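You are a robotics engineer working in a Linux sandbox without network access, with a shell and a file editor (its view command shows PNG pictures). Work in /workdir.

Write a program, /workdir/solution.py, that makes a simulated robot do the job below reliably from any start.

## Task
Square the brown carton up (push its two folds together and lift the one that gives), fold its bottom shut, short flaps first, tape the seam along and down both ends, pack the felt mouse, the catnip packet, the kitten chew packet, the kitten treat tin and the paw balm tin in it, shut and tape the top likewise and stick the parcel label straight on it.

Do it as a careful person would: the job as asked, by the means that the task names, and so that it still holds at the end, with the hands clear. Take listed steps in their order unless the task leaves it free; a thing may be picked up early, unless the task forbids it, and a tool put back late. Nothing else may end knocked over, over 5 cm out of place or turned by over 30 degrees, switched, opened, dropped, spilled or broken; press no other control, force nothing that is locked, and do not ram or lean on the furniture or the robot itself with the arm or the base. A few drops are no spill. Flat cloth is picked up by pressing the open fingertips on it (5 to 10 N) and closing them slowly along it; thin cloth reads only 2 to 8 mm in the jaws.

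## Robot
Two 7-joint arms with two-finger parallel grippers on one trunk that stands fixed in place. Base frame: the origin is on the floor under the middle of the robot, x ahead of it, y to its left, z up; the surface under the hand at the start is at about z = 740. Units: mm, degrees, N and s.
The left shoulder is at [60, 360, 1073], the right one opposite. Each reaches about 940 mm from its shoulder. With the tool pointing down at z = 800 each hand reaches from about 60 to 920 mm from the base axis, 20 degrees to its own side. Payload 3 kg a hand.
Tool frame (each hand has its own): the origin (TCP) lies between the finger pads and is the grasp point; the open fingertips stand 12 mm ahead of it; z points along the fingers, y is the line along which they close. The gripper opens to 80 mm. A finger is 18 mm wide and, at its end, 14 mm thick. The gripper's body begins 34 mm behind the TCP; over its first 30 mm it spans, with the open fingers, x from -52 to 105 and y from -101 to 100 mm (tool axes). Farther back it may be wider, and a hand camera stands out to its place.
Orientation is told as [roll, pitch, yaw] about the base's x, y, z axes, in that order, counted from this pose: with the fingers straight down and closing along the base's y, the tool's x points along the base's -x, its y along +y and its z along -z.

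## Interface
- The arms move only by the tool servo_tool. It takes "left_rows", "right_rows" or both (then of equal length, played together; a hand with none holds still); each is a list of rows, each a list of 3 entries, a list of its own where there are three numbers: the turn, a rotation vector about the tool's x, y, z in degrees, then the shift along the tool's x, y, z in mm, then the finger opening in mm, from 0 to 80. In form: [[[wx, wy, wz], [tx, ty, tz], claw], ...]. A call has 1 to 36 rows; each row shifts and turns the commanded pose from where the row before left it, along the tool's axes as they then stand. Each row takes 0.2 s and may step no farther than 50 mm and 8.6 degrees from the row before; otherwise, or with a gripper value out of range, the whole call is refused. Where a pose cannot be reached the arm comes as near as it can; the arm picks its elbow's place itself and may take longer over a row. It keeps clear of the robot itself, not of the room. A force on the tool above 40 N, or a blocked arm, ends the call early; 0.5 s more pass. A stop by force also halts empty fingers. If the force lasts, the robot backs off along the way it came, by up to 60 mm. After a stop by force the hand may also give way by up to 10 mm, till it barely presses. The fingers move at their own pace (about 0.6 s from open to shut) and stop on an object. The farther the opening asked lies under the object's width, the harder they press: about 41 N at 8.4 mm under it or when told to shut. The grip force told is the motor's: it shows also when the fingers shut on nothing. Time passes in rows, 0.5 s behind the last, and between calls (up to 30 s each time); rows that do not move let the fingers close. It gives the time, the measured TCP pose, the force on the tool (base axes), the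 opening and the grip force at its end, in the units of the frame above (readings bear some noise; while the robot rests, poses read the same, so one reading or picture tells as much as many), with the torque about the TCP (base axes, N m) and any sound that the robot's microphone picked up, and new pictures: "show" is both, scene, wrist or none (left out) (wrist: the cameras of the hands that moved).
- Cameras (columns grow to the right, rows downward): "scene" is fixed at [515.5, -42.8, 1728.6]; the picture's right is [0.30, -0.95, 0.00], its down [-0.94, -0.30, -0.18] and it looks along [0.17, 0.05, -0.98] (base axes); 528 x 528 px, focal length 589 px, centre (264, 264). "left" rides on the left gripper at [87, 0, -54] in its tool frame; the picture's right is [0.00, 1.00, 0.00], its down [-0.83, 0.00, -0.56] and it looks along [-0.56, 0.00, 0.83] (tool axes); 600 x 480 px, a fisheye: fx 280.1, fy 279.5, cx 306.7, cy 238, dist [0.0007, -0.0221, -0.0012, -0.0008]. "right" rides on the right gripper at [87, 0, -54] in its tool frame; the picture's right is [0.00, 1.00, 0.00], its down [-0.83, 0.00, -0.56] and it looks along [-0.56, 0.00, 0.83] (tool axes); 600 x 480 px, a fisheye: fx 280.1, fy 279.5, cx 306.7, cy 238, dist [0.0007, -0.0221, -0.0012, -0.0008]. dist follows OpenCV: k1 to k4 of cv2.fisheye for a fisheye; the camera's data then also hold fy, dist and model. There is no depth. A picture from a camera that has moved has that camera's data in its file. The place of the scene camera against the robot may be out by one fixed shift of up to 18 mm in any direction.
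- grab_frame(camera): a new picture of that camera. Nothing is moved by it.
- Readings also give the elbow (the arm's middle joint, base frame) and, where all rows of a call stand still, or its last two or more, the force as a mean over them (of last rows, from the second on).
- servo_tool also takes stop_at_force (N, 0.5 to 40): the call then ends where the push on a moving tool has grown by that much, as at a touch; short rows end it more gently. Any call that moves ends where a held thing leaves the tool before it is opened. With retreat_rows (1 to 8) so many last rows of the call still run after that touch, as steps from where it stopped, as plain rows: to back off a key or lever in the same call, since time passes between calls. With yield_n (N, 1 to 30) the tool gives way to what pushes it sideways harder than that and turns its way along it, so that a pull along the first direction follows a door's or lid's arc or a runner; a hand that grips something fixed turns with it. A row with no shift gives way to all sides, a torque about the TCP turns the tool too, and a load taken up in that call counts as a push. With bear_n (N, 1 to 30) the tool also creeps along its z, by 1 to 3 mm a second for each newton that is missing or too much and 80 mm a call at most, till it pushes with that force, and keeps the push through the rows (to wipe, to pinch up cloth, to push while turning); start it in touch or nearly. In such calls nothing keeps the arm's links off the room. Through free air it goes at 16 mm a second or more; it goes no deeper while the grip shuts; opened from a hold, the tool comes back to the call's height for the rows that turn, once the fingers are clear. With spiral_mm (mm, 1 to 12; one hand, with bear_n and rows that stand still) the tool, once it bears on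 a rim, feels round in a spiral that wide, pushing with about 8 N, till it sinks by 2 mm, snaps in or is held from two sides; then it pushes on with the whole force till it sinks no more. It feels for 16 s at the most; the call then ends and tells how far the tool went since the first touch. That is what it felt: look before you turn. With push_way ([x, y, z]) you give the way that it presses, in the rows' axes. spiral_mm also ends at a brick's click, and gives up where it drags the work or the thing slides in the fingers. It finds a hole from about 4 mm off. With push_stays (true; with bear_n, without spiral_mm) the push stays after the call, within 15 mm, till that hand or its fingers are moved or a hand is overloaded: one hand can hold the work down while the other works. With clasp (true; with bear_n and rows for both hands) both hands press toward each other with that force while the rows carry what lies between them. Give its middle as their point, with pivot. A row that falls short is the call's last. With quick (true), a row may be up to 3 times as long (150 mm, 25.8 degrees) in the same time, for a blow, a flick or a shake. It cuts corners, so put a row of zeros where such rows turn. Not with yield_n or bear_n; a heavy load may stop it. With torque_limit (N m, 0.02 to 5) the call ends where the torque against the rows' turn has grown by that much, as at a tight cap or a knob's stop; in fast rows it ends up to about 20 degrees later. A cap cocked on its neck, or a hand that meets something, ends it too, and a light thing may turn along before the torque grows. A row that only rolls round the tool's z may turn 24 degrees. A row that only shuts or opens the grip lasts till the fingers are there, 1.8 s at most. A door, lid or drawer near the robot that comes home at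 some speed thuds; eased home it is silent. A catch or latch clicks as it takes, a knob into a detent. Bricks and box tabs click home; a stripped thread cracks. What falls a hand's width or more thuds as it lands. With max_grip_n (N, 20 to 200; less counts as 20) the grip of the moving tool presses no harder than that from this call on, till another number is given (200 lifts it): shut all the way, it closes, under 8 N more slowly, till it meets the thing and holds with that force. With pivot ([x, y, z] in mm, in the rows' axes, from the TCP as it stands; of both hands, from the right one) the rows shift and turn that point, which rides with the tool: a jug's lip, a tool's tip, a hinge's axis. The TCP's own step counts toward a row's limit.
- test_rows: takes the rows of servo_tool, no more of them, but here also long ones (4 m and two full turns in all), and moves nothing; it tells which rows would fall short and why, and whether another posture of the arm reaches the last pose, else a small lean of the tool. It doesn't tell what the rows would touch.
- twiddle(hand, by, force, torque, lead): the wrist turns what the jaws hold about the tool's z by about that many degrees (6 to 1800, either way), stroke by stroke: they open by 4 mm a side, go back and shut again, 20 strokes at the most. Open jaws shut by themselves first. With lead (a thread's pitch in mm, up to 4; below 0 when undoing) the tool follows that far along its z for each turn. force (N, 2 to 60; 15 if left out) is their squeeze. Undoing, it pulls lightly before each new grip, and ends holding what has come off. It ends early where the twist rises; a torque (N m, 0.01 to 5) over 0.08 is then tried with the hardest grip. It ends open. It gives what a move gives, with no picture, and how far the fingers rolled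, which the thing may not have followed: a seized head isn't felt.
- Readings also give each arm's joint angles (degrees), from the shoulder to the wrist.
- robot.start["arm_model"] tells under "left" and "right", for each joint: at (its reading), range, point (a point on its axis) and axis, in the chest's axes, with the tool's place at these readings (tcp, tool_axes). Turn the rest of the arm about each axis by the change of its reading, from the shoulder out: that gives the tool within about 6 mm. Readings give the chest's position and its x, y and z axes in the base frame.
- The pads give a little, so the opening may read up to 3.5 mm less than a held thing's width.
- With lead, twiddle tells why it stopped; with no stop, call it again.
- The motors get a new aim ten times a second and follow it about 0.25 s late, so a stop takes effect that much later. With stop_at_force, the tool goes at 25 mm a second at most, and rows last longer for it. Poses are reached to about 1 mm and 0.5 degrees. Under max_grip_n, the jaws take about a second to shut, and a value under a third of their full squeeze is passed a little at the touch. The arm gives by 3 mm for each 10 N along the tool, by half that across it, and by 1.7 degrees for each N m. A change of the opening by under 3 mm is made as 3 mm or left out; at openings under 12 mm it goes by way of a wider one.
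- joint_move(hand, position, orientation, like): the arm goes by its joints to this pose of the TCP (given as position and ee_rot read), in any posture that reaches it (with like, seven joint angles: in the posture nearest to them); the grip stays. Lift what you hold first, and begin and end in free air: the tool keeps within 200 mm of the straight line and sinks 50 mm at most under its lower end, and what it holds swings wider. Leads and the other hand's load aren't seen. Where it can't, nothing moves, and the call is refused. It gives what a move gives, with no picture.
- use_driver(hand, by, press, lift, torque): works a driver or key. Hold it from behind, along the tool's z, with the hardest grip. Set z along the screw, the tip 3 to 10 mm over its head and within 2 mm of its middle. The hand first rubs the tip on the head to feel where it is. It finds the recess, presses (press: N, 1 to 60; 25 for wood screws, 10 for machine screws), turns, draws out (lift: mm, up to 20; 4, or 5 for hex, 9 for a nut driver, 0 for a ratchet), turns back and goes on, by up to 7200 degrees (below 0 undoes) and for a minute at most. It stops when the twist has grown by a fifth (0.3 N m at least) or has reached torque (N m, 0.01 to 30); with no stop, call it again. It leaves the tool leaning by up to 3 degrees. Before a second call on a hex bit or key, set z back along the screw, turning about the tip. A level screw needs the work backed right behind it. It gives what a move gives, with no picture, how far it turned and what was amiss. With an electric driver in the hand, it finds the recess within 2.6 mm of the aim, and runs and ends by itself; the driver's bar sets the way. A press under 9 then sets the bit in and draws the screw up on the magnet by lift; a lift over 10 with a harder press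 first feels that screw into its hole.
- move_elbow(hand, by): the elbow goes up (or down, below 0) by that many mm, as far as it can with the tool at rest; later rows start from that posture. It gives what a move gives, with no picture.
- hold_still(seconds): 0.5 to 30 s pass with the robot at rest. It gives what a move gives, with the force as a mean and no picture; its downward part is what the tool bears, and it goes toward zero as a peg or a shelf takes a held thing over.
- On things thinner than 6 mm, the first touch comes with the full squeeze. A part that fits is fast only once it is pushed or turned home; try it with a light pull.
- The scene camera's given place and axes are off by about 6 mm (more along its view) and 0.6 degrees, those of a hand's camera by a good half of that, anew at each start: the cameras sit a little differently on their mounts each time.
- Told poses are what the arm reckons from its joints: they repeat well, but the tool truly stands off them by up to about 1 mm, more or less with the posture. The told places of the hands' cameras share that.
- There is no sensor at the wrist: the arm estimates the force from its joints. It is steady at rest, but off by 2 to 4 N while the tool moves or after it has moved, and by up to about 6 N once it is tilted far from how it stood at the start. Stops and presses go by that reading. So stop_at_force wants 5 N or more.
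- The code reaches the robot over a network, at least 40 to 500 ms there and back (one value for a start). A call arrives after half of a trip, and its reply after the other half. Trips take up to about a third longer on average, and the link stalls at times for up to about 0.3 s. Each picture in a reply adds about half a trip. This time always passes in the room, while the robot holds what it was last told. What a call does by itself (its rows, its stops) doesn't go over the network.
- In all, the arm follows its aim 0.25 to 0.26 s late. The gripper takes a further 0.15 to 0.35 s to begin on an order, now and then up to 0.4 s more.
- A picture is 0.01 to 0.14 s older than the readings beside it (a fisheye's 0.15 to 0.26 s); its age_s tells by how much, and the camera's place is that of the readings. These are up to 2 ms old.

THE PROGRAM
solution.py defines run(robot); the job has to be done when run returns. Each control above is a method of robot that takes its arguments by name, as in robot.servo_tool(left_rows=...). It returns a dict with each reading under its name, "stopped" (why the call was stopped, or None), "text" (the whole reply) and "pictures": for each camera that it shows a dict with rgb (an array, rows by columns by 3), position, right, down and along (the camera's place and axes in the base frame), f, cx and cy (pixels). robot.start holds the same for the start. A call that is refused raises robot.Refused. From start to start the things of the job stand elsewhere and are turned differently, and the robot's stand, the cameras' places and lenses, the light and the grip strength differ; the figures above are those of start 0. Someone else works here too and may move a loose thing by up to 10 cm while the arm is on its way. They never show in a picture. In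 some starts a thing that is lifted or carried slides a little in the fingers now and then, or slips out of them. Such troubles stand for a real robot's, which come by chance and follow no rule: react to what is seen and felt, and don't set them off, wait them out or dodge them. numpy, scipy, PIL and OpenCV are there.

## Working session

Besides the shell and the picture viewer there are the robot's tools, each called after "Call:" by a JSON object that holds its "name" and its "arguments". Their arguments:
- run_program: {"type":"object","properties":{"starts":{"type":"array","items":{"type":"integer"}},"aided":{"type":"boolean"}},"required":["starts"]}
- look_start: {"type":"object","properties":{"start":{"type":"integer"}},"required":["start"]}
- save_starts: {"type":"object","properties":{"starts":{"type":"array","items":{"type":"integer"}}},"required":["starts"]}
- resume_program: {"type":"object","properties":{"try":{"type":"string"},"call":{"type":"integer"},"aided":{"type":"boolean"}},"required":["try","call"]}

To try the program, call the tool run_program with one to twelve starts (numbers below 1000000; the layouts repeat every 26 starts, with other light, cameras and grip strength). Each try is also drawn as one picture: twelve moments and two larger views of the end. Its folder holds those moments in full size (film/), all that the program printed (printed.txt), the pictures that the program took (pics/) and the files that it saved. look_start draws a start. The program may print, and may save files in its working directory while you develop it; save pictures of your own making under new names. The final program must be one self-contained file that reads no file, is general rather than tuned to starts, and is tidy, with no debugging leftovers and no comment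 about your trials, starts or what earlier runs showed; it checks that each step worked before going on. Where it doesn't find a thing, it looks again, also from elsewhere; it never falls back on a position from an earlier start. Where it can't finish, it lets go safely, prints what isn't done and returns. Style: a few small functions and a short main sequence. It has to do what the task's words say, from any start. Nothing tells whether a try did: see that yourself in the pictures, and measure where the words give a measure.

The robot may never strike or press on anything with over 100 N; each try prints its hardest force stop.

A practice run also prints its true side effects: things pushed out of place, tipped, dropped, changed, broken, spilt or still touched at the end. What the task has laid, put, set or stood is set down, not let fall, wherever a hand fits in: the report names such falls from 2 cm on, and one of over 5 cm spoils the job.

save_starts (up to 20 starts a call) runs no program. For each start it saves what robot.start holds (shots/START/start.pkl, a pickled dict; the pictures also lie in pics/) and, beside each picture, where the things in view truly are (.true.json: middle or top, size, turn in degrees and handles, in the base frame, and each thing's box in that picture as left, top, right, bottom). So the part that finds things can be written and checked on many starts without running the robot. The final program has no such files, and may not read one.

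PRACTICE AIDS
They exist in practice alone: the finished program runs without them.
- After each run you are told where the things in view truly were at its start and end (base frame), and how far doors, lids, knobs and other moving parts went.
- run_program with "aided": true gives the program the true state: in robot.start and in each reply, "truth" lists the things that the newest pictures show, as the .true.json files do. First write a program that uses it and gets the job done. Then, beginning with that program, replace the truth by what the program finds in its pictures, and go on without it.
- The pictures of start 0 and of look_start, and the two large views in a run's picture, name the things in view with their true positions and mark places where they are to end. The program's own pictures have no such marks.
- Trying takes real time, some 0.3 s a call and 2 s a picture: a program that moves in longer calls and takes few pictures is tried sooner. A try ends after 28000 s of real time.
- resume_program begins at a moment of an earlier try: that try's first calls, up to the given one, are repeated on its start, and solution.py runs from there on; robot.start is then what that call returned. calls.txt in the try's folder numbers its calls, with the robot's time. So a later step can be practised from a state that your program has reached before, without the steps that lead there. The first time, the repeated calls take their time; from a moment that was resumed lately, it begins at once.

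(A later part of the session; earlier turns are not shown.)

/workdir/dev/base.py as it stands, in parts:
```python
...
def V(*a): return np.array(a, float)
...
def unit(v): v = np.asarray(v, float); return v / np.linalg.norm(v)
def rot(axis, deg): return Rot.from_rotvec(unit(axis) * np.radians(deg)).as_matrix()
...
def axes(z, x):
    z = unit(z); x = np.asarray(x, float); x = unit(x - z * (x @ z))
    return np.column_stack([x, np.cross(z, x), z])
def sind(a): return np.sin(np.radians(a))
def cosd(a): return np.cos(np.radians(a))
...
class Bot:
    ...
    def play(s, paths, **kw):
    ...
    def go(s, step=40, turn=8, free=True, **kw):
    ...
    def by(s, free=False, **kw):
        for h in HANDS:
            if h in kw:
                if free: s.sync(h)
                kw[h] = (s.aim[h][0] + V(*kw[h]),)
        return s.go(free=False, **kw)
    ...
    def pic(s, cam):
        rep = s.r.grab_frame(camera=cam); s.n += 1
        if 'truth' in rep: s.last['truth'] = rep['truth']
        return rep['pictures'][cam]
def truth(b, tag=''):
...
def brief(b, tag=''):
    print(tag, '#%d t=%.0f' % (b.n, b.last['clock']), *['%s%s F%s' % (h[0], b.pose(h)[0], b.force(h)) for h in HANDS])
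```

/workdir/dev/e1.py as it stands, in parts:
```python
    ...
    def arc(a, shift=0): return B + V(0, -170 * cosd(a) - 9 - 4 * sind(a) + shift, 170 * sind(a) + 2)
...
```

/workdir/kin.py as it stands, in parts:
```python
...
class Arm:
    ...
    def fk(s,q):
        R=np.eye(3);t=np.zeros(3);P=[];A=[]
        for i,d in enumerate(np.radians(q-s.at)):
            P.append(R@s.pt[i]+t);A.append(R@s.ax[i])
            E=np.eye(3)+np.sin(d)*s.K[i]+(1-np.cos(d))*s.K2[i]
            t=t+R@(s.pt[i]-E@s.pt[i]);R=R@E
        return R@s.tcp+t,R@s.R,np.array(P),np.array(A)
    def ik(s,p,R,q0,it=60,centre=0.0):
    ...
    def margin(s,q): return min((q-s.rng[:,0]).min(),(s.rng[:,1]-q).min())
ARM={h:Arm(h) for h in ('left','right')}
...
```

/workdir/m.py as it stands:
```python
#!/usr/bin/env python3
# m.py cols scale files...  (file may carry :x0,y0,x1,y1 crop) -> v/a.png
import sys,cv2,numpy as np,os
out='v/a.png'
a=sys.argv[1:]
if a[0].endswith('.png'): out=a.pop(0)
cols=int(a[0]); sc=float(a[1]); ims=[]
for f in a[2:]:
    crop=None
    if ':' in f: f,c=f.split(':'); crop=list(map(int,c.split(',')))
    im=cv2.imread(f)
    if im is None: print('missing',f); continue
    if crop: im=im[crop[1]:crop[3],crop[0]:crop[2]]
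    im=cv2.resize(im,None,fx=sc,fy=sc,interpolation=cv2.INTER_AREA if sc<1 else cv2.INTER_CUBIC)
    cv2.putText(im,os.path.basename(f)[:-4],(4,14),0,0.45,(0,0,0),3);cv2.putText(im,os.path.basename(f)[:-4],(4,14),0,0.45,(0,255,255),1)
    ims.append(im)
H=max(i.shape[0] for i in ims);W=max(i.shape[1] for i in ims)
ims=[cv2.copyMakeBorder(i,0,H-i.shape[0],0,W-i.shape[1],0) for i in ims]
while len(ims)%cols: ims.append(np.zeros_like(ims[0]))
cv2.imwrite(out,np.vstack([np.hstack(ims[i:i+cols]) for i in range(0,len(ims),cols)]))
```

Call:
{"name": "run_program", "arguments": {"starts": [104], "aided": true}}

```text
start 104: the program ran to its end; ended at 59 s after 17 calls; force stops 0; side effects: gift mouse is still touched; gift right is still touched; picture: runs/008_start104/film.png
truly, at the start (base frame, mm): brown carton middle [666.0, -18.0, 742.0], turned -90.0 degrees; felt mouse middle [661.0, 173.0, 762.0], turned 0.0 degrees; brown carton inside top [627.0, -18.0, 828.0], turned -90.0 degrees; catnip packet middle [836.0, 313.0, 766.0], turned -88.0 degrees; kitten chew packet middle [752.0, 315.0, 767.0], turned -93.0 degrees; kitten treat tin middle [836.0, 193.0, 771.0], turned -90.0 degrees; paw balm tin middle [756.0, 215.0, 764.0], turned -90.0 degrees; parcel label middle [583.0, 297.0, 825.0], turned -90.0 degrees; label feeder middle [609.0, 297.0, 787.0], turned -90.0 degrees; goods board middle [700.0, 255.0, 745.0], turned -90.0 degrees; brown carton back bottom flap middle [576.0, -188.0, 752.0], turned to 0.0 degrees (shut 90.0, open 0.0); brown carton front bottom flap middle [577.0, -18.0, 742.0], turned to 0.0 degrees (shut 90.0, open 0.0); brown carton left bottom flap middle [581.0, 7.0, 749.0], turned to 0.0 degrees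 (shut 90.0, open 0.0); brown carton back wall middle [665.0, -188.0, 752.0], turned to 178.0 degrees (shut 90.0, open 0.0); brown carton left wall middle [666.0, 7.0, 749.0], turned to 2.0 degrees (shut 90.0, open 0.0); tea towel middle [450.0, 702.0, 882.0], its own corners [[283.0, 815.0, 880.0], [285.0, 811.0, 882.0], [292.0, 812.0, 883.0], [296.0, 812.0, 886.0]], 27% lying open
truly, at the end (base frame, mm): brown carton middle [665.0, -104.0, 742.0], turned -90.0 degrees; catnip packet middle [836.0, 313.0, 766.0], turned -88.0 degrees; kitten chew packet middle [752.0, 315.0, 767.0], turned -93.0 degrees; kitten treat tin middle [836.0, 193.0, 771.0], turned -90.0 degrees; paw balm tin middle [756.0, 215.0, 764.0], turned -90.0 degrees; parcel label middle [583.0, 297.0, 825.0], turned -90.0 degrees; brown carton left wall middle [665.0, -2.0, 828.0], turned to 82.9 degrees (shut 90.0, open 0.0); brown carton right wall middle [665.0, -226.0, 828.0], turned to 82.9 degrees (shut 90.0, open 0.0); brown carton left bottom flap middle [580.0, -2.0, 828.0], turned to 0.0 degrees (shut 90.0, open 0.0); brown carton left top flap middle [750.0, -2.0, 828.0], turned to 0.0 degrees (shut 90.0, open 0.0); brown carton right top flap middle [750.0, -226.0, 828.0], turned to 0.0 degrees (shut 90.0, open 0.0); brown carton right bottom flap middle [580.0, -226.0, 828.0], turned to 0.0 degrees (shut 90.0, open 0.0); brown carton back wall middle [665.0, -124.0, 914.0], turned to 97.1 degrees (shut 90.0, open 0.0); brown carton back top flap middle [754.0, -124.0, 914.0], turned to 0.0 degrees (shut 90.0, open 0.0); brown carton back bottom flap middle [576.0, -124.0, 914.0], turned to 0.1 degrees (shut 90.0, open 0.0); brown carton front bottom flap middle [576.0, -104.0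, 743.0], turned to 1.2 degrees (shut 90.0, open 0.0)
truly, parts that move: brown carton back bottom flap turns from 90 (shut) to 0 (open) degrees: 0 at the start, 0 to 0.1 on the way, 0.1 at the end; brown carton front bottom flap turns from 90 (shut) to 0 (open) degrees: 0 at the start, 0 to 1.2 on the way, 1.2 at the end; brown carton left bottom flap turns from 90 (shut) to 0 (open) degrees: 0 at the start, 0 to 0 on the way, 0 at the end; brown carton back wall turns from 90 (shut) to 0 (open) degrees: 178 at the start, 62.1 to 178 on the way, 97.1 at the end; brown carton left wall turns from 90 (shut) to 0 (open) degrees: 2 at the start, 2 to 117.9 on the way, 82.9 at the end; brown carton left top flap turns from 90 (shut) to 0 (open) degrees: 0 at the start, 0 to 0 on the way, 0 at the end; brown carton back top flap turns from 90 (shut) to 0 (open) degrees: 0 at the start, 0 to 0 on the way, 0 at the end; brown carton front top flap turns from 90 (shut) to 0 (open) degrees: 0 at the start, 0 to 0 on the way, 0 at the end
 #3 t=7 l[665.  101.3 753.2] F[-0.5  1.5  1. ] r[ 665.5 -306.6  753.3] F[-1.4  0.8 -0.8]
F29 dz0 #4 t=10 l[667.  114.9 752.7] F[-1.4 22.5  2.6] r[ 665.7 -292.1  753.3] F[ -0.5 -27.9   2.9]
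 TRUE BW:178 C[666, -4, 742] y-90 t0 LBF:0 LTF:0 LW:2 RBF:-0 RTF:-0 RW:2
F29 dz12 #5 t=14 l[667.3 115.8 752.7] F[-1.2 25.1  2.8] r[ 666.3 -290.1  765.5] F[ -1.8 -29.3   3.3]
 TRUE BW:174 C[666, -2, 742] y-90 t0 LBF:0 LTF:0 LW:6 RBF:-0 RTF:-0 RW:6
F15 dz15 #6 t=17 l[666.2 110.  752.7] F[ 0.2 16.6  1.9] r[ 665.1 -294.5  780. ] F[ -0.1 -12.7   2.4]
 TRUE BBF:0 BW:169 C[666, -9, 742] y-90 t0 LBF:0 LTF:0 LW:11 RBF:-0 RTF:-0 RW:11
F6 dz15 #7 t=20 l[665.3 105.1 753.1] F[-1.6  6.8 -0.5] r[ 665.8 -297.9  794.9] F[-1.1 -7.   1.4]
 TRUE BBF:0 BW:168 C[666, -14, 745] y-90 t2 LBF:0 LTF:0 LW:12 RBF:-0 RTF:-0 RW:12
arc #8 t=25 l[666.1 104.6 754.8] F[-1.3  5.8  1.8] r[ 664.7 -240.6  884.8] F[-0.6 -7.4  2.5]
 TRUE BBF:0 BW:127 C[666, -18, 742] y-90 t0 LBF:0 LTF:0 LW:53 RBF:-0 RTF:-0 RW:53
back #9 t=27 l[665.1 102.1 753.2] F[0.9 1.2 1.7] r[ 664.6 -252.2  884.3] F[-0.7 -0.6  2.5]
 TRUE BW:134 C[665, -19, 746] y-90 t2 FBF:0 LBF:0 LTF:0 LW:46 RBF:-0 RTF:-0 RW:46
again #10 t=30 l[664.8 103.8 754.3] F[-1.8  7.6  3. ] r[ 664.7 -240.7  885.6] F[-1.4 -9.5  4.2]
 TRUE BBF:0 BW:126 C[665, -19, 742] y-90 t0 LBF:0 LTF:0 LW:54 RBF:-0 RTF:-0 RW:54
slid #11 t=33 l[666.1  13.5 756.5] F[-0.7  8.4  4.9] r[ 664.7 -329.7  884.8] F[ 0.8 -5.7  0.6]
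 TRUE BBF:0 BW:126 C[666, -108, 742] y-90 t0 LBF:0 LTF:0 LW:54 RBF:-0 RTF:-0 RW:54
arc 74 #12 t=36 l[664.7  18.1 760.4] F[ 0.1  7.1 -2.6] r[ 665.3 -277.4  913.3] F[-0.4 -5.1  6.5]
 TRUE BBF:0 BW:104 C[666, -112, 743] y-90 t1 LBF:0 LTF:0 LW:76 RBF:-0 RTF:-0 RW:76
arc 90 #13 t=39 l[665.4  22.  774.6] F[-0.1  3.7 -4. ] r[ 664.7 -229.4  917.2] F[-0.1 -5.7  2.5]
 TRUE BBF:0 BW:91 C[666, -123, 766] y-90 t8 LBF:0 LTF:0 LW:89 RBF:-0 RTF:-0 RW:89
arc 104 #14 t=42 l[665.1  30.8 781.6] F[ 0.  -0.1 -2.3] r[ 665.  -187.6  911.2] F[-0.1 -3.3  3.5]
 TRUE BBF:0 BW:62 C[665, -126, 754] y-90 t7 LBF:0 LTF:0 LW:118 RBF:0 RTF:0 RW:118
back #15 t=46 l[665.1  51.1 782.2] F[-1.7 -3.4  2.4] r[ 665.2 -246.7  911.7] F[0.5 0.7 1. ]
 TRUE BBF:0 BTF:0 BW:97 C[665, -104, 742] y-90 t0 FBF:1 LBF:0 LTF:0 LW:83 RBF:0 RTF:0 RW:83
 TRUE BBF:0 BTF:0 BW:97 C[665, -104, 742] y-90 t0 FBF:1 LBF:0 LTF:0 LW:83 RBF:0 RTF:0 RW:83
```

```bash
cd /workdir
cat > k1.py <<'E'
import sys; sys.path.insert(0,'dev')
from base import *
from kin import *
a=ARM['right']
def gunpose(c,yaw,s,z,th,gam,cam_front=False):
    e=rot(Z,yaw)@(-X)  # travel direction
    u=-Z*cosd(th)-e*sind(th); v=-e*cosd(th)+Z*sind(th); w=np.cross(u,v)
    roller=V(c[0],c[1],z)+e*s
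    tz=-w*cosd(gam)+u*sind(gam)
    return roller-195*u+33.5*v, axes(tz,u if cam_front else -u)
rng=np.random.default_rng(0)
for gam,cf in [(0,False),(12,False),(30,True),(50,True)]:
  for yaw in (0,-20,20):
    for c in [(640,-100)]:
      res=[]
      for top in (925,835):
        path=[(-122,top-50,-5),(-122,top+12,-5),(-60,top+12,10),(0,top+12,30),(60,top+12,50),(122,top+12,55),(122,top-50,55),(122,top-50,30)]
        best=None
        for k in range(8):
            q=rng.uniform(a.rng[:,0],a.rng[:,1])*0.6; q[3]=100
            m=999;Q=[]
            for i,(s,z,th) in enumerate(path):
                p,R=gunpose(c,yaw,s,z,th,gam,cf); q,e=a.ik(p,R,q,it=60 if i==0 else 25,centre=0.5); Q.append(q)
                m=min(m,a.margin(q) if e<2 else -e, (a.fk(q)[2][3][2]-900)/3)
                if m<-5: break
            if best is None or m>best[0]: best=(m,Q[0],Q[-1],a.fk(Q[0])[2][3],a.fk(Q[-1])[2][3])
        res.append(best)
      print(gam,cf,yaw,c,*['\n     m%.0f %s %s el %s %s'%(b[0],*[np.round(x) for x in b[1:]]) for b in res])
E
time python3 k1.py
```

```text
0 False 0 (640, -100) 
     m11 [-0. 51.  8. 66. 87. 83. 68.] [ -4.  -6.  13. 150.  98.  86.   6.] el [ 357. -350. 1208.] [ 109. -345. 1395.] 
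     m14 [-0. 59.  9. 64. 86. 83. 62.] [-20.  10.  28. 148.  96.  82.  -7.] el [ 374. -350. 1163.] [ 194. -367. 1371.]
0 False -20 (640, -100) 
     m15 [ 134.  -66. -106.   94.   50.   33.   65.] [ 92. -21. -65. 151. 126.  51. -13.] el [ 324. -518. 1183.] [ 138. -436. 1381.] 
     m19 [-31.  55.  47.  89.  78.  50.  49.] [-59.  51.  81. 146. 121.  37. -40.] el [ 341. -459. 1206.] [ 259. -535. 1264.]
0 False 20 (640, -100) 
     m-20 [  6.  79.   6.  19.  82. 102.  87.] [  6.  79.   6.  19.  82. 102.  87.] el [ 383. -317. 1053.] [ 383. -317. 1053.] 
     m-30 [ 2. 79. 17. 31. 68. 97. 76.] [ 2. 79. 17. 31. 68. 97. 76.] el [ 384. -324. 1056.] [ 384. -324. 1056.]
12 False 0 (640, -100) 
     m10 [ 150.  -70. -111.   69.   20.   57.   90.] [ 84. -35. -65. 152.  84.  40.  10.] el [ 365. -446. 1154.] [ 120. -520. 1352.] 
     m8 [ 8. 56. -4. 64. 85. 82. 66.] [  9.   1.   4. 152. 102.  72.  -3.] el [ 366. -324. 1181.] [ 146. -341. 1388.]
12 False -20 (640, -100) 
     m8 [ 2. 33.  2. 90. 91. 64. 64.] [ 24. -14.   8. 151. 134.  47.   1.] el [ 302. -347. 1292.] [  60. -347. 1399.] 
     m7 [ 0. 41.  5. 89. 93. 63. 56.] [  3.   0.  27. 152. 139.  57. -12.] el [ 330. -352. 1257.] [ 132. -319. 1389.]
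12 False 20 (640, -100) 
     m-24 [-7. 84. 78. 28.  1. 91. 95.] [-7. 84. 78. 28.  1. 91. 95.] el [ 384. -319. 1089.] [ 384. -319. 1089.] 
     m-27 [ 10.  72.  -6.  35.  80. 100.  74.] [ 10.  72.  -6.  35.  80. 100.  74.] el [ 383. -312. 1090.] [ 383. -312. 1090.]
30 True 0 (640, -100) 
     m2 [ 13.  48. -10.  59.  69.  81. -99.] [ -26.  -31.   45.  155.  104.   65. -156.] el [ 346. -310. 1222.] [ -16. -258. 1374.] 
     m1 [   2.   53.   11.   63.   56.   70. -103.] [ -54.  -34.   76.  156.  118.   76. -167.] el [ 362. -336. 1196.] [  30. -182. 1345.]
30 True -20 (640, -100) 
     m1 [-128.  -57.  107.   86.  114.   91.  -99.] [ -32.  -44.   69.  151.  130.   47. -142.] el [ 294. -190. 1224.] [ -69. -191. 1321.] 
     m-23 [  23.   41.  -22.   87.   87.   64. -110.] [ -15.  -11.   54.  149.  162.   36. -209.] el [ 316. -287. 1262.] [  63. -292. 1392.]
30 True 20 (640, -100) 
     m-35 [ -4.  75.  62.  28.   1.  93. -84.] [ -4.  75.  62.  28.   1.  93. -84.] el [ 380. -311. 1116.] [ 380. -311. 1116.] 
     m-26 [  8.  77.   8.  21.  50.  96. -97.] [  8.  77.   8.  21.  50.  96. -97.] el [ 381. -302. 1065.] [ 381. -302. 1065.]
50 True 0 (640, -100) 
     m4 [ 17.  52. -14.  48.  52.  83. -88.] [ -23.  -39.   52.  154.   96.   47. -139.] el [ 351. -294. 1206.] [ -63. -237. 1349.] 
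     m-7 [ 30.  60. -41.  55.  75.  85. -98.] [ -27.  -61.   93.  169.  164.   53. -174.] el [ 350. -252. 1179.] [-152. -161. 1223.]
50 True -20 (640, -100) 
     m24 [-23.  41.  43.  81.  13.  51. -66.] [ -29.  -42.   73.  146.  104.   27. -116.] el [ 314. -404. 1273.] [ -70. -197. 1324.] 
     m11 [-128.  -66.  107.   80.  102.   87.  -95.] [ -42.  -52.   89.  146.  126.   35. -127.] el [ 307. -176. 1182.] [ -68. -132. 1268.]
50 True 20 (640, -100) 
     m-46 [  7.  62.  21.  30.  20.  94. -89.] [  7.  62.  21.  30.  20.  94. -89.] el [ 370. -293. 1151.] [ 370. -293. 1151.] 
     m-29 [  4.  74.  40.  25.   1.  91. -89.] [  4.  74.  40.  25.   1.  91. -89.] el [ 376. -284. 1098.] [ 376. -284. 1098.]
real	0m6.046s
user	0m5.143s
sys	0m0.109s
```

```bash
cd /workdir; cat > dev/sq.py <<'E'
T = 740.0
def square(b, A, C, goal, top=112):
    """A, C: xy of folds. goal: xy of the squared tube's centre"""
    e = unit(np.r_[A - C, 0]); 
    def tool(side, e, tilt=0):  # side +1 left
        return axes(-Z * cosd(tilt) - side * e * sind(tilt), side * e)
    def at(p, R, up):   # finger's inner side face, `up` above its tip, lies at p
        return (p - R @ V(-9, 0, 12 - up), R)
    A3, C3 = np.r_[A, T], np.r_[C, T]
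    RL, RR = tool(1, e), tool(-1, e)
    for z, gap, st in ((150, 10, 40), (14, 10, 40), (1.2, 10, 3)):
        b.go(left=at(A3 + e * gap + Z * z, RL, 0) + (50,), right=at(C3 - e * gap + Z * z, RR, 0) + (50,), step=st)
    b.by(left=-e * 16, right=e * 8, step=3); brief(b)
    def push(F, dz, n):
        p, R = b.aim['right']
        b.play({'right': [(p + Z * dz * (k + 1) / n, R) for k in range(n)]}, bear_n=F, push_way=[-1, 0, 0]); brief(b, 'F%d dz%d' % (F, dz))
    push(29, 0, 10)
    push(29, 12, 15)
    push(20, 18, 10)
    b.pic('right'); truth(b)
    mid = (b.aim['left'][0] + b.aim['right'][0]) / 2; mid[2] = T
    B0 = mid - e * 25
    B1 = np.r_[goal, T] + Y * 85
    yaw0 = np.degrees(np.arctan2(-e[0], e[1]))
    def state(al, be, B, e, sq):
        ph = al + be
        a = B + 220 * (e * cosd(al) + Z * sind(al)) + Z * 3.6; c = B + 170 * (-e * cosd(be) + Z * sind(be)) + Z * 3.6
        d = unit(a - c)
        tl = np.interp(al, [50, 110], [0, -20]); tr = np.interp(al, [50, 112], [0, 48]); h = np.interp(al, [55, 75, 112], [0, 12, 62])
        cc = c + h * (e * cosd(al) + Z * sind(al)) - e * 3.6 * sind(ph)
        return at(a + e * 3.6 * sind(al) - d * sq, tool(1, e, tl), np.interp(al, [5, 40], [2.4, 7])), at(cc + e * sq, tool(-1, e, tr), np.interp(be, [0, 10], [2.4, 8]) * (1 if h == 0 else 0))
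    def run_(keys, tag):
        L, R = [], []
        for k0, k1, n in keys:
            for i in range(1, n + 1):
                al, be, f, sq = np.array(k0) + (np.array(k1) - k0) * i / n
                l, r = state(al, be, B0 + (B1 - B0) * f, rot(Z, yaw0 * (1 - f)) @ Y, sq); L.append(l); R.append(r)
        b.play({'left': L, 'right': R}, show='wrist'); brief(b, tag); truth(b)
    run_([((0, 12, 0, 7), (0, 22, 0, 6), 8)], 'open')
    run_([((0, 22, 0, 6), (12, 14, 0, 6), 10)], 'rock')
    run_([((12, 14, 0, 6), (35, 0, 0.3, 5), 14)], 'rock2')
    run_([((35, 0, 0.3, 5), (55, 0, 1, 4), 14)], '55')
    run_([((55, 0, 1, 4), (85, 0, 1, 3), 14)], '85')
    run_([((85, 0, 1, 3), (top, 0, 1, 3), 14)], 'top')
    run_([((top, 0, 1, 3), (95, 0, 1, -3), 8)], 'back')
    p, R = b.aim['left']
    b.by(left=[0, 90, 30], right=[0, -15, 10], step=7, show='wrist'); brief(b); truth(b)
E
cat > dev/e1.py <<'E'
def run(robot):
    b = Bot(robot)
    square(b, V(666, 92), V(665, -298), V(640, -80))
E
cat dev/base.py dev/sq.py dev/e1.py > solution.py
```

```text
(no output)
```

Call:
{"name": "run_program", "arguments": {"starts": [104], "aided": true}}

```text
start 104: the program ran to its end; ended at 50 s after 16 calls; force stops 1, the hardest at 40 N; side effects: none; picture: runs/009_start104/film.png
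truly, at the start (base frame, mm): brown carton middle [666.0, -18.0, 742.0], turned -90.0 degrees; felt mouse middle [661.0, 173.0, 762.0], turned 0.0 degrees; brown carton inside top [627.0, -18.0, 828.0], turned -90.0 degrees; catnip packet middle [836.0, 313.0, 766.0], turned -88.0 degrees; kitten chew packet middle [752.0, 315.0, 767.0], turned -93.0 degrees; kitten treat tin middle [836.0, 193.0, 771.0], turned -90.0 degrees; paw balm tin middle [756.0, 215.0, 764.0], turned -90.0 degrees; parcel label middle [583.0, 297.0, 825.0], turned -90.0 degrees; label feeder middle [609.0, 297.0, 787.0], turned -90.0 degrees; goods board middle [700.0, 255.0, 745.0], turned -90.0 degrees; brown carton back bottom flap middle [576.0, -188.0, 752.0], turned to 0.0 degrees (shut 90.0, open 0.0); brown carton front bottom flap middle [577.0, -18.0, 742.0], turned to 0.0 degrees (shut 90.0, open 0.0); brown carton left bottom flap middle [581.0, 7.0, 749.0], turned to 0.0 degrees (shut 90.0, open 0.0); brown carton back wall middle [665.0, -188.0, 752.0], turned to 178.0 degrees (shut 90.0, open 0.0); brown carton left wall middle [666.0, 7.0, 749.0], turned to 2.0 degrees (shut 90.0, open 0.0); tea towel middle [450.0, 702.0, 882.0], its own corners [[283.0, 815.0, 880.0], [285.0, 811.0, 882.0], [292.0, 812.0, 883.0], [296.0, 812.0, 886.0]], 27% lying open
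truly, at the end (base frame, mm): brown carton middle [642.0, 107.0, 817.0], turned -90.0 degrees; brown carton inside top [602.0, 48.0, 881.0], turned -90.0 degrees; catnip packet middle [836.0, 313.0, 766.0], turned -88.0 degrees; kitten chew packet middle [752.0, 315.0, 767.0], turned -93.0 degrees; kitten treat tin middle [836.0, 193.0, 771.0], turned -90.0 degrees; paw balm tin middle [756.0, 215.0, 764.0], turned -90.0 degrees; parcel label middle [583.0, 297.0, 825.0], turned -90.0 degrees; brown carton left wall middle [642.0, 101.0, 896.0], turned to 43.1 degrees (shut 90.0, open 0.0); brown carton left bottom flap middle [557.0, 101.0, 896.0], turned to 0.1 degrees (shut 90.0, open 0.0); brown carton left top flap middle [727.0, 101.0, 896.0], turned to 0.1 degrees (shut 90.0, open 0.0); brown carton back wall middle [642.0, -65.0, 820.0], turned to 136.9 degrees (shut 90.0, open 0.0); brown carton right wall middle [642.0, -59.0, 742.0], turned to 43.1 degrees (shut 90.0, open 0.0); brown carton back bottom flap middle [553.0, -65.0, 820.0], turned to 0.2 degrees (shut 90.0, open 0.0); brown carton back top flap middle [731.0, -65.0, 820.0], turned to 0.2 degrees (shut 90.0, open 0.0); brown carton right bottom flap middle [557.0, -59.0, 742.0], turned to 0.2 degrees (shut 90.0, open 0.0); brown carton right top flap middle [727.0, -59.0, 742.0], turned to 0.3 degrees (shut 90.0, open 0.0)
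truly, parts that move: brown carton back bottom flap turns from 90 (shut) to 0 (open) degrees: 0 at the start, 0 to 0.2 on the way, 0.2 at the end; brown carton front bottom flap turns from 90 (shut) to 0 (open) degrees: 0 at the start, 0 to 0.1 on the way, 0.1 at the end; brown carton left bottom flap turns from 90 (shut) to 0 (open) degrees: 0 at the start, 0 to 0.1 on the way, 0.1 at the end; brown carton back wall turns from 90 (shut) to 0 (open) degrees: 178 at the start, 54.8 to 178 on the way, 136.9 at the end; brown carton left wall turns from 90 (shut) to 0 (open) degrees: 2 at the start, 2 to 125.2 on the way, 43.1 at the end; brown carton left top flap turns from 90 (shut) to 0 (open) degrees: 0 at the start, 0 to 0.1 on the way, 0.1 at the end; brown carton back top flap turns from 90 (shut) to 0 (open) degrees: 0 at the start, 0 to 0.2 on the way, 0.2 at the end; brown carton front top flap turns from 90 (shut) to 0 (open) degrees: 0 at the start, 0 to 0 on the way, 0 at the end
 #4 t=9 l[665.8  97.2 752.6] F[-1.4  4.5  1.6] r[ 665.  -310.4  752.6] F[-1.4 -2.3  1.4]
F29 dz0 #5 t=12 l[668.1 108.  752.6] F[-0.1 23.4  3.3] r[ 665.5 -298.7  752.5] F[ -1.8 -26.7   0.9]
F29 dz12 #6 t=16 l[668.4 109.3 752.7] F[-0.1 25.3  4. ] r[ 665.5 -296.8  764.9] F[ -1.1 -28.8   3.2]
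F20 dz18 #7 t=19 l[667.6 105.4 752.8] F[ 0.1 19.4  3.3] r[ 665.4 -297.9  783. ] F[ -2.4 -19.1   2.4]
 TRUE BBF:0 BW:167 C[668, -13, 742] y-90 t0 LBF:0 LTF:0 LW:13 RBF:-0 RTF:-0 RW:13
open #9 t=22 l[667.9 105.9 752.8] F[-0.6 18.   3. ] r[ 665.8 -288.2  813.6] F[ -2.4 -18.1   7.1]
 TRUE BBF:0 BW:156 C[668, -13, 742] y-90 t0 LBF:0 LTF:0 LW:24 RBF:-0 RTF:-0 RW:24
rock #10 t=25 l[667.4 100.9 796.1] F[ 0.6 16.3 -0.7] r[ 665.7 -296.3  789.9] F[  0.6 -20.7   4.5]
 TRUE BBF:0 BW:153 C[668, -15, 764] y-90 t12 LBF:0 LTF:0 LW:27 RBF:-0 RTF:-0 RW:27
rock2 #11 t=29 l[660.4 107.4 876.7] F[-2.7 17.9  7.3] r[ 658.2 -263.7  752.4] F[ -0.8 -22.4   2.2]
 TRUE BBF:0 BW:142 C[661, 8, 804] y-90 t35 LBF:0 LTF:0 LW:38 RBF:-0 RTF:-0 RW:38
   #12 NOTE stops so far: 1, the hardest at 40 N
stopped in row 14 (left hand): the force on the tool passed its limit at 40 N (the readings are from after the stop); the commanded pose is now the measured one
55 #12 t=34 l[642.1 141.6 926.5] F[-0.4  2.6 -1.6] r[ 642.6 -178.1  753.1] F[-0.5 -2.2  1.4]
 TRUE BBF:0 BW:126 C[643, 69, 834] y-90 t55 LBF:0 LTF:0 LW:54 RBF:0 RTF:0 RW:54
   #13 NOTE stops so far: 1, the hardest at 40 N
85 #13 t=38 l[640.8  34.  966.9] F[-0.4  3.2  1.1] r[ 640.5 -176.4  775.9] F[-0.3  0.6  0.7]
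 TRUE BBF:0 BTF:0 BW:90 C[642, 24, 855] y93 t90 FBF:0 LBF:0 LTF:0 LW:90 RW:90
   #14 NOTE stops so far: 1, the hardest at 40 N
top #14 t=42 l[640.7 -68.5 953.6] F[0.1 0.6 0.2] r[ 640.2 -203.6  803. ] F[ 0.6 -0.6  1. ]
 TRUE BBF:0 BTF:0 BW:55 C[641, -27, 843] y90 t116 FBF:0 LBF:0 LTF:0 LW:125 RW:125
   #15 NOTE stops so far: 1, the hardest at 40 N
back #15 t=45 l[640.3  -2.1 973.4] F[-0.3 -1.6 -1.7] r[ 640.5 -189.   787.8] F[0.6 0.9 3.3]
 TRUE BBF:0 BTF:0 BW:80 C[641, 9, 852] y90 t100 FBF:0 LBF:0 LTF:0 LW:100 RW:100
   #16 NOTE stops so far: 1, the hardest at 40 N
 #16 t=49 l[ 639.8   88.7 1003.1] F[-1.9 -2.5 -1.1] r[ 639.9 -203.4  796.9] F[-0.8  0.   2.2]
 TRUE BBF:0 BTF:0 BW:137 C[642, 107, 817] y-90 t43 LBF:0 LTF:0 LW:43 RBF:0 RW:43
```

```bash
cd /workdir; ls; echo; cat dev/base.py; cat dev/sq.py; cat dev/e1.py
```

```text
dev
k1.py
kin.py
m.py
pics
runs
shots
solution.py
start0
tab.py
tab2.py
v
vis.py

import numpy as np, cv2, pickle
from scipy.spatial.transform import Rotation as Rot
np.set_printoptions(precision=1, suppress=True, linewidth=200)
DOWN = np.diag([-1.0, 1.0, -1.0])
HANDS = ('left', 'right')
def V(*a): return np.array(a, float)
X, Y, Z = np.eye(3)
def unit(v): v = np.asarray(v, float); return v / np.linalg.norm(v)
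def rot(axis, deg): return Rot.from_rotvec(unit(axis) * np.radians(deg)).as_matrix()
def rpy(r, p, y): return Rot.from_euler('xyz', [r, p, y], degrees=True).as_matrix() @ DOWN
def to_rpy(R): return Rot.from_matrix(R @ DOWN).as_euler('xyz', degrees=True)
def axes(z, x):
    z = unit(z); x = np.asarray(x, float); x = unit(x - z * (x @ z))
    return np.column_stack([x, np.cross(z, x), z])
def sind(a): return np.sin(np.radians(a))
def cosd(a): return np.cos(np.radians(a))
def line(a, b, n):
    rv = Rot.from_matrix(a[1].T @ b[1]).as_rotvec()
    return [(a[0] + (b[0] - a[0]) * k / n, a[1] @ Rot.from_rotvec(rv * k / n).as_matrix()) for k in range(1, n + 1)]
def steps(a, b, step, turn):
    return max(1, int(np.ceil(np.linalg.norm(b[0] - a[0]) / step - 1e-6)), int(np.ceil(np.degrees(Rot.from_matrix(a[1].T @ b[1]).magnitude()) / turn - 1e-6)))
class Bot:
    def __init__(s, robot):
        s.r = robot; s.last = dict(robot.start); s.claw = {h: min(80, s.last[h + '_width']) for h in HANDS}
        s.aim = {h: s.pose(h) for h in HANDS}; s.n = 0
    def take(s, rep):
        s.last.update(rep); s.n += 1
        t = rep.get('text', '').split('chest axes')[-1].split('\n', 1)
        if len(t) > 1 and t[1].strip(): print('   #%d NOTE' % s.n, t[1].strip()[:260])
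        return rep
    def pose(s, h): return V(*s.last[h + '_position']), rpy(*s.last[h + '_ee_rot'])
    def force(s, h): return V(*s.last[h + '_wrist_force'])
    def sync(s, *hs):
        for h in hs or HANDS: s.aim[h] = s.pose(h)
    def show(s, tag='', hs=HANDS):
        o = '%s #%d t=%.1f' % (tag, s.n, s.last['clock'])
        for h in hs:
            o += '\n    %s p%s r%s F%s M%s w%.1f g%.0f q%s' % (h[0], V(*s.last[h + '_position']), V(*s.last[h + '_ee_rot']), s.force(h), s.last[h + '_moment'], s.last[h + '_width'], s.last[h + '_grip_force'], np.round(s.last[h + '_joint angles']))
        print(o)
    def play(s, paths, **kw):
        n = max(len(v) for v in paths.values())
        paths = {h: v + [v[-1]] * (n - len(v)) for h, v in paths.items()}
        for i in range(0, n, 36):
            a = {}
            for h, v in paths.items():
                rows = a[h + '_rows'] = []
                p, R = s.aim[h]
                for e in v[i:i + 36]:
                    q, Q = e[:2]
                    if len(e) > 2: s.claw[h] = e[2]
                    rows.append([Rot.from_matrix(R.T @ Q).as_rotvec(degrees=True).tolist(), (R.T @ (q - p)).tolist(), float(s.claw[h])])
                    p, R = q, Q
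                s.aim[h] = (p, R)
            k = dict(kw)
            if i + 36 < n: k.pop('show', None)
            rep = s.take(s.r.servo_tool(**a, **k))
            if rep['stopped'] or 'bear_n' in kw or 'short' in rep['text']: s.sync(*paths)
            if rep['stopped'] or 'short' in rep['text']: break
        return rep
    def go(s, step=40, turn=8, free=True, **kw):
        tg = {h: kw.pop(h) for h in HANDS if h in kw}
        if free: s.sync(*tg)
        end = {}
        for h, t in tg.items():
            p, R = s.aim[h]
            end[h] = (p if t[0] is None else V(*t[0]), R if len(t) < 2 or t[1] is None else t[1])
            if len(t) > 2: s.claw[h] = t[2]
        n = max(steps(s.aim[h], end[h], step, turn) for h in tg)
        return s.play({h: line(s.aim[h], end[h], n) for h in tg}, **kw)
    def by(s, free=False, **kw):
        for h in HANDS:
            if h in kw:
                if free: s.sync(h)
                kw[h] = (s.aim[h][0] + V(*kw[h]),)
        return s.go(free=False, **kw)
    def jump(s, h, p, R, like=None):
        kw = {'like': [float(v) for v in like]} if like is not None else {}
        s.take(s.r.joint_move(hand=h, position=[float(v) for v in p], orientation=to_rpy(R).tolist(), **kw)); s.sync(h)
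    def pic(s, cam):
        rep = s.r.grab_frame(camera=cam); s.n += 1
        if 'truth' in rep: s.last['truth'] = rep['truth']
        return rep['pictures'][cam]
def truth(b, tag=''):
    T = {e['name']: e for e in b.last.get('truth', [])}
    o = []
    for k, e in T.items():
        if k == 'brown carton': o.append('C%s y%d t%d' % ([int(v) for v in e['centre']], e['yaw'], e['tilt']))
        elif k.startswith('brown carton') and 'now' in e: o.append('%s:%.0f' % (''.join(w[0] for w in k.split()[2:]).upper(), e['now']))
        elif 'gun' in k and 'board' not in k: o.append('G%s y%d t%d' % ([int(v) for v in e['centre']], e['yaw'], e['tilt']))
    print(tag, 'TRUE', ' '.join(sorted(o)))
    return T
def brief(b, tag=''):
    print(tag, '#%d t=%.0f' % (b.n, b.last['clock']), *['%s%s F%s' % (h[0], b.pose(h)[0], b.force(h)) for h in HANDS])
T = 740.0
def square(b, A, C, goal, top=112):
    """A, C: xy of folds. goal: xy of the squared tube's centre"""
    e = unit(np.r_[A - C, 0]); 
    def tool(side, e, tilt=0):  # side +1 left
        return axes(-Z * cosd(tilt) - side * e * sind(tilt), side * e)
    def at(p, R, up):   # finger's inner side face, `up` above its tip, lies at p
        return (p - R @ V(-9, 0, 12 - up), R)
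    A3, C3 = np.r_[A, T], np.r_[C, T]
    RL, RR = tool(1, e), tool(-1, e)
    for z, gap, st in ((150, 10, 40), (14, 10, 40), (1.2, 10, 3)):
        b.go(left=at(A3 + e * gap + Z * z, RL, 0) + (50,), right=at(C3 - e * gap + Z * z, RR, 0) + (50,), step=st)
    b.by(left=-e * 16, right=e * 8, step=3); brief(b)
    def push(F, dz, n):
        p, R = b.aim['right']
        b.play({'right': [(p + Z * dz * (k + 1) / n, R) for k in range(n)]}, bear_n=F, push_way=[-1, 0, 0]); brief(b, 'F%d dz%d' % (F, dz))
    push(29, 0, 10)
    push(29, 12, 15)
    push(20, 18, 10)
    b.pic('right'); truth(b)
    mid = (b.aim['left'][0] + b.aim['right'][0]) / 2; mid[2] = T
    B0 = mid - e * 25
    B1 = np.r_[goal, T] + Y * 85
    yaw0 = np.degrees(np.arctan2(-e[0], e[1]))
    def state(al, be, B, e, sq):
        ph = al + be
        a = B + 220 * (e * cosd(al) + Z * sind(al)) + Z * 3.6; c = B + 170 * (-e * cosd(be) + Z * sind(be)) + Z * 3.6
        d = unit(a - c)
        tl = np.interp(al, [50, 110], [0, -20]); tr = np.interp(al, [50, 112], [0, 48]); h = np.interp(al, [55, 75, 112], [0, 12, 62])
        cc = c + h * (e * cosd(al) + Z * sind(al)) - e * 3.6 * sind(ph)
        return at(a + e * 3.6 * sind(al) - d * sq, tool(1, e, tl), np.interp(al, [5, 40], [2.4, 7])), at(cc + e * sq, tool(-1, e, tr), np.interp(be, [0, 10], [2.4, 8]) * (1 if h == 0 else 0))
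    def run_(keys, tag):
        L, R = [], []
        for k0, k1, n in keys:
            for i in range(1, n + 1):
                al, be, f, sq = np.array(k0) + (np.array(k1) - k0) * i / n
                l, r = state(al, be, B0 + (B1 - B0) * f, rot(Z, yaw0 * (1 - f)) @ Y, sq); L.append(l); R.append(r)
        b.play({'left': L, 'right': R}, show='wrist'); brief(b, tag); truth(b)
    run_([((0, 12, 0, 7), (0, 22, 0, 6), 8)], 'open')
    run_([((0, 22, 0, 6), (12, 14, 0, 6), 10)], 'rock')
    run_([((12, 14, 0, 6), (35, 0, 0.3, 5), 14)], 'rock2')
    run_([((35, 0, 0.3, 5), (55, 0, 1, 4), 14)], '55')
    run_([((55, 0, 1, 4), (85, 0, 1, 3), 14)], '85')
    run_([((85, 0, 1, 3), (top, 0, 1, 3), 14)], 'top')
    run_([((top, 0, 1, 3), (95, 0, 1, -3), 8)], 'back')
    p, R = b.aim['left']
    b.by(left=[0, 90, 30], right=[0, -15, 10], step=7, show='wrist'); brief(b); truth(b)
def run(robot):
    b = Bot(robot)
    square(b, V(666, 92), V(665, -298), V(640, -80))
```

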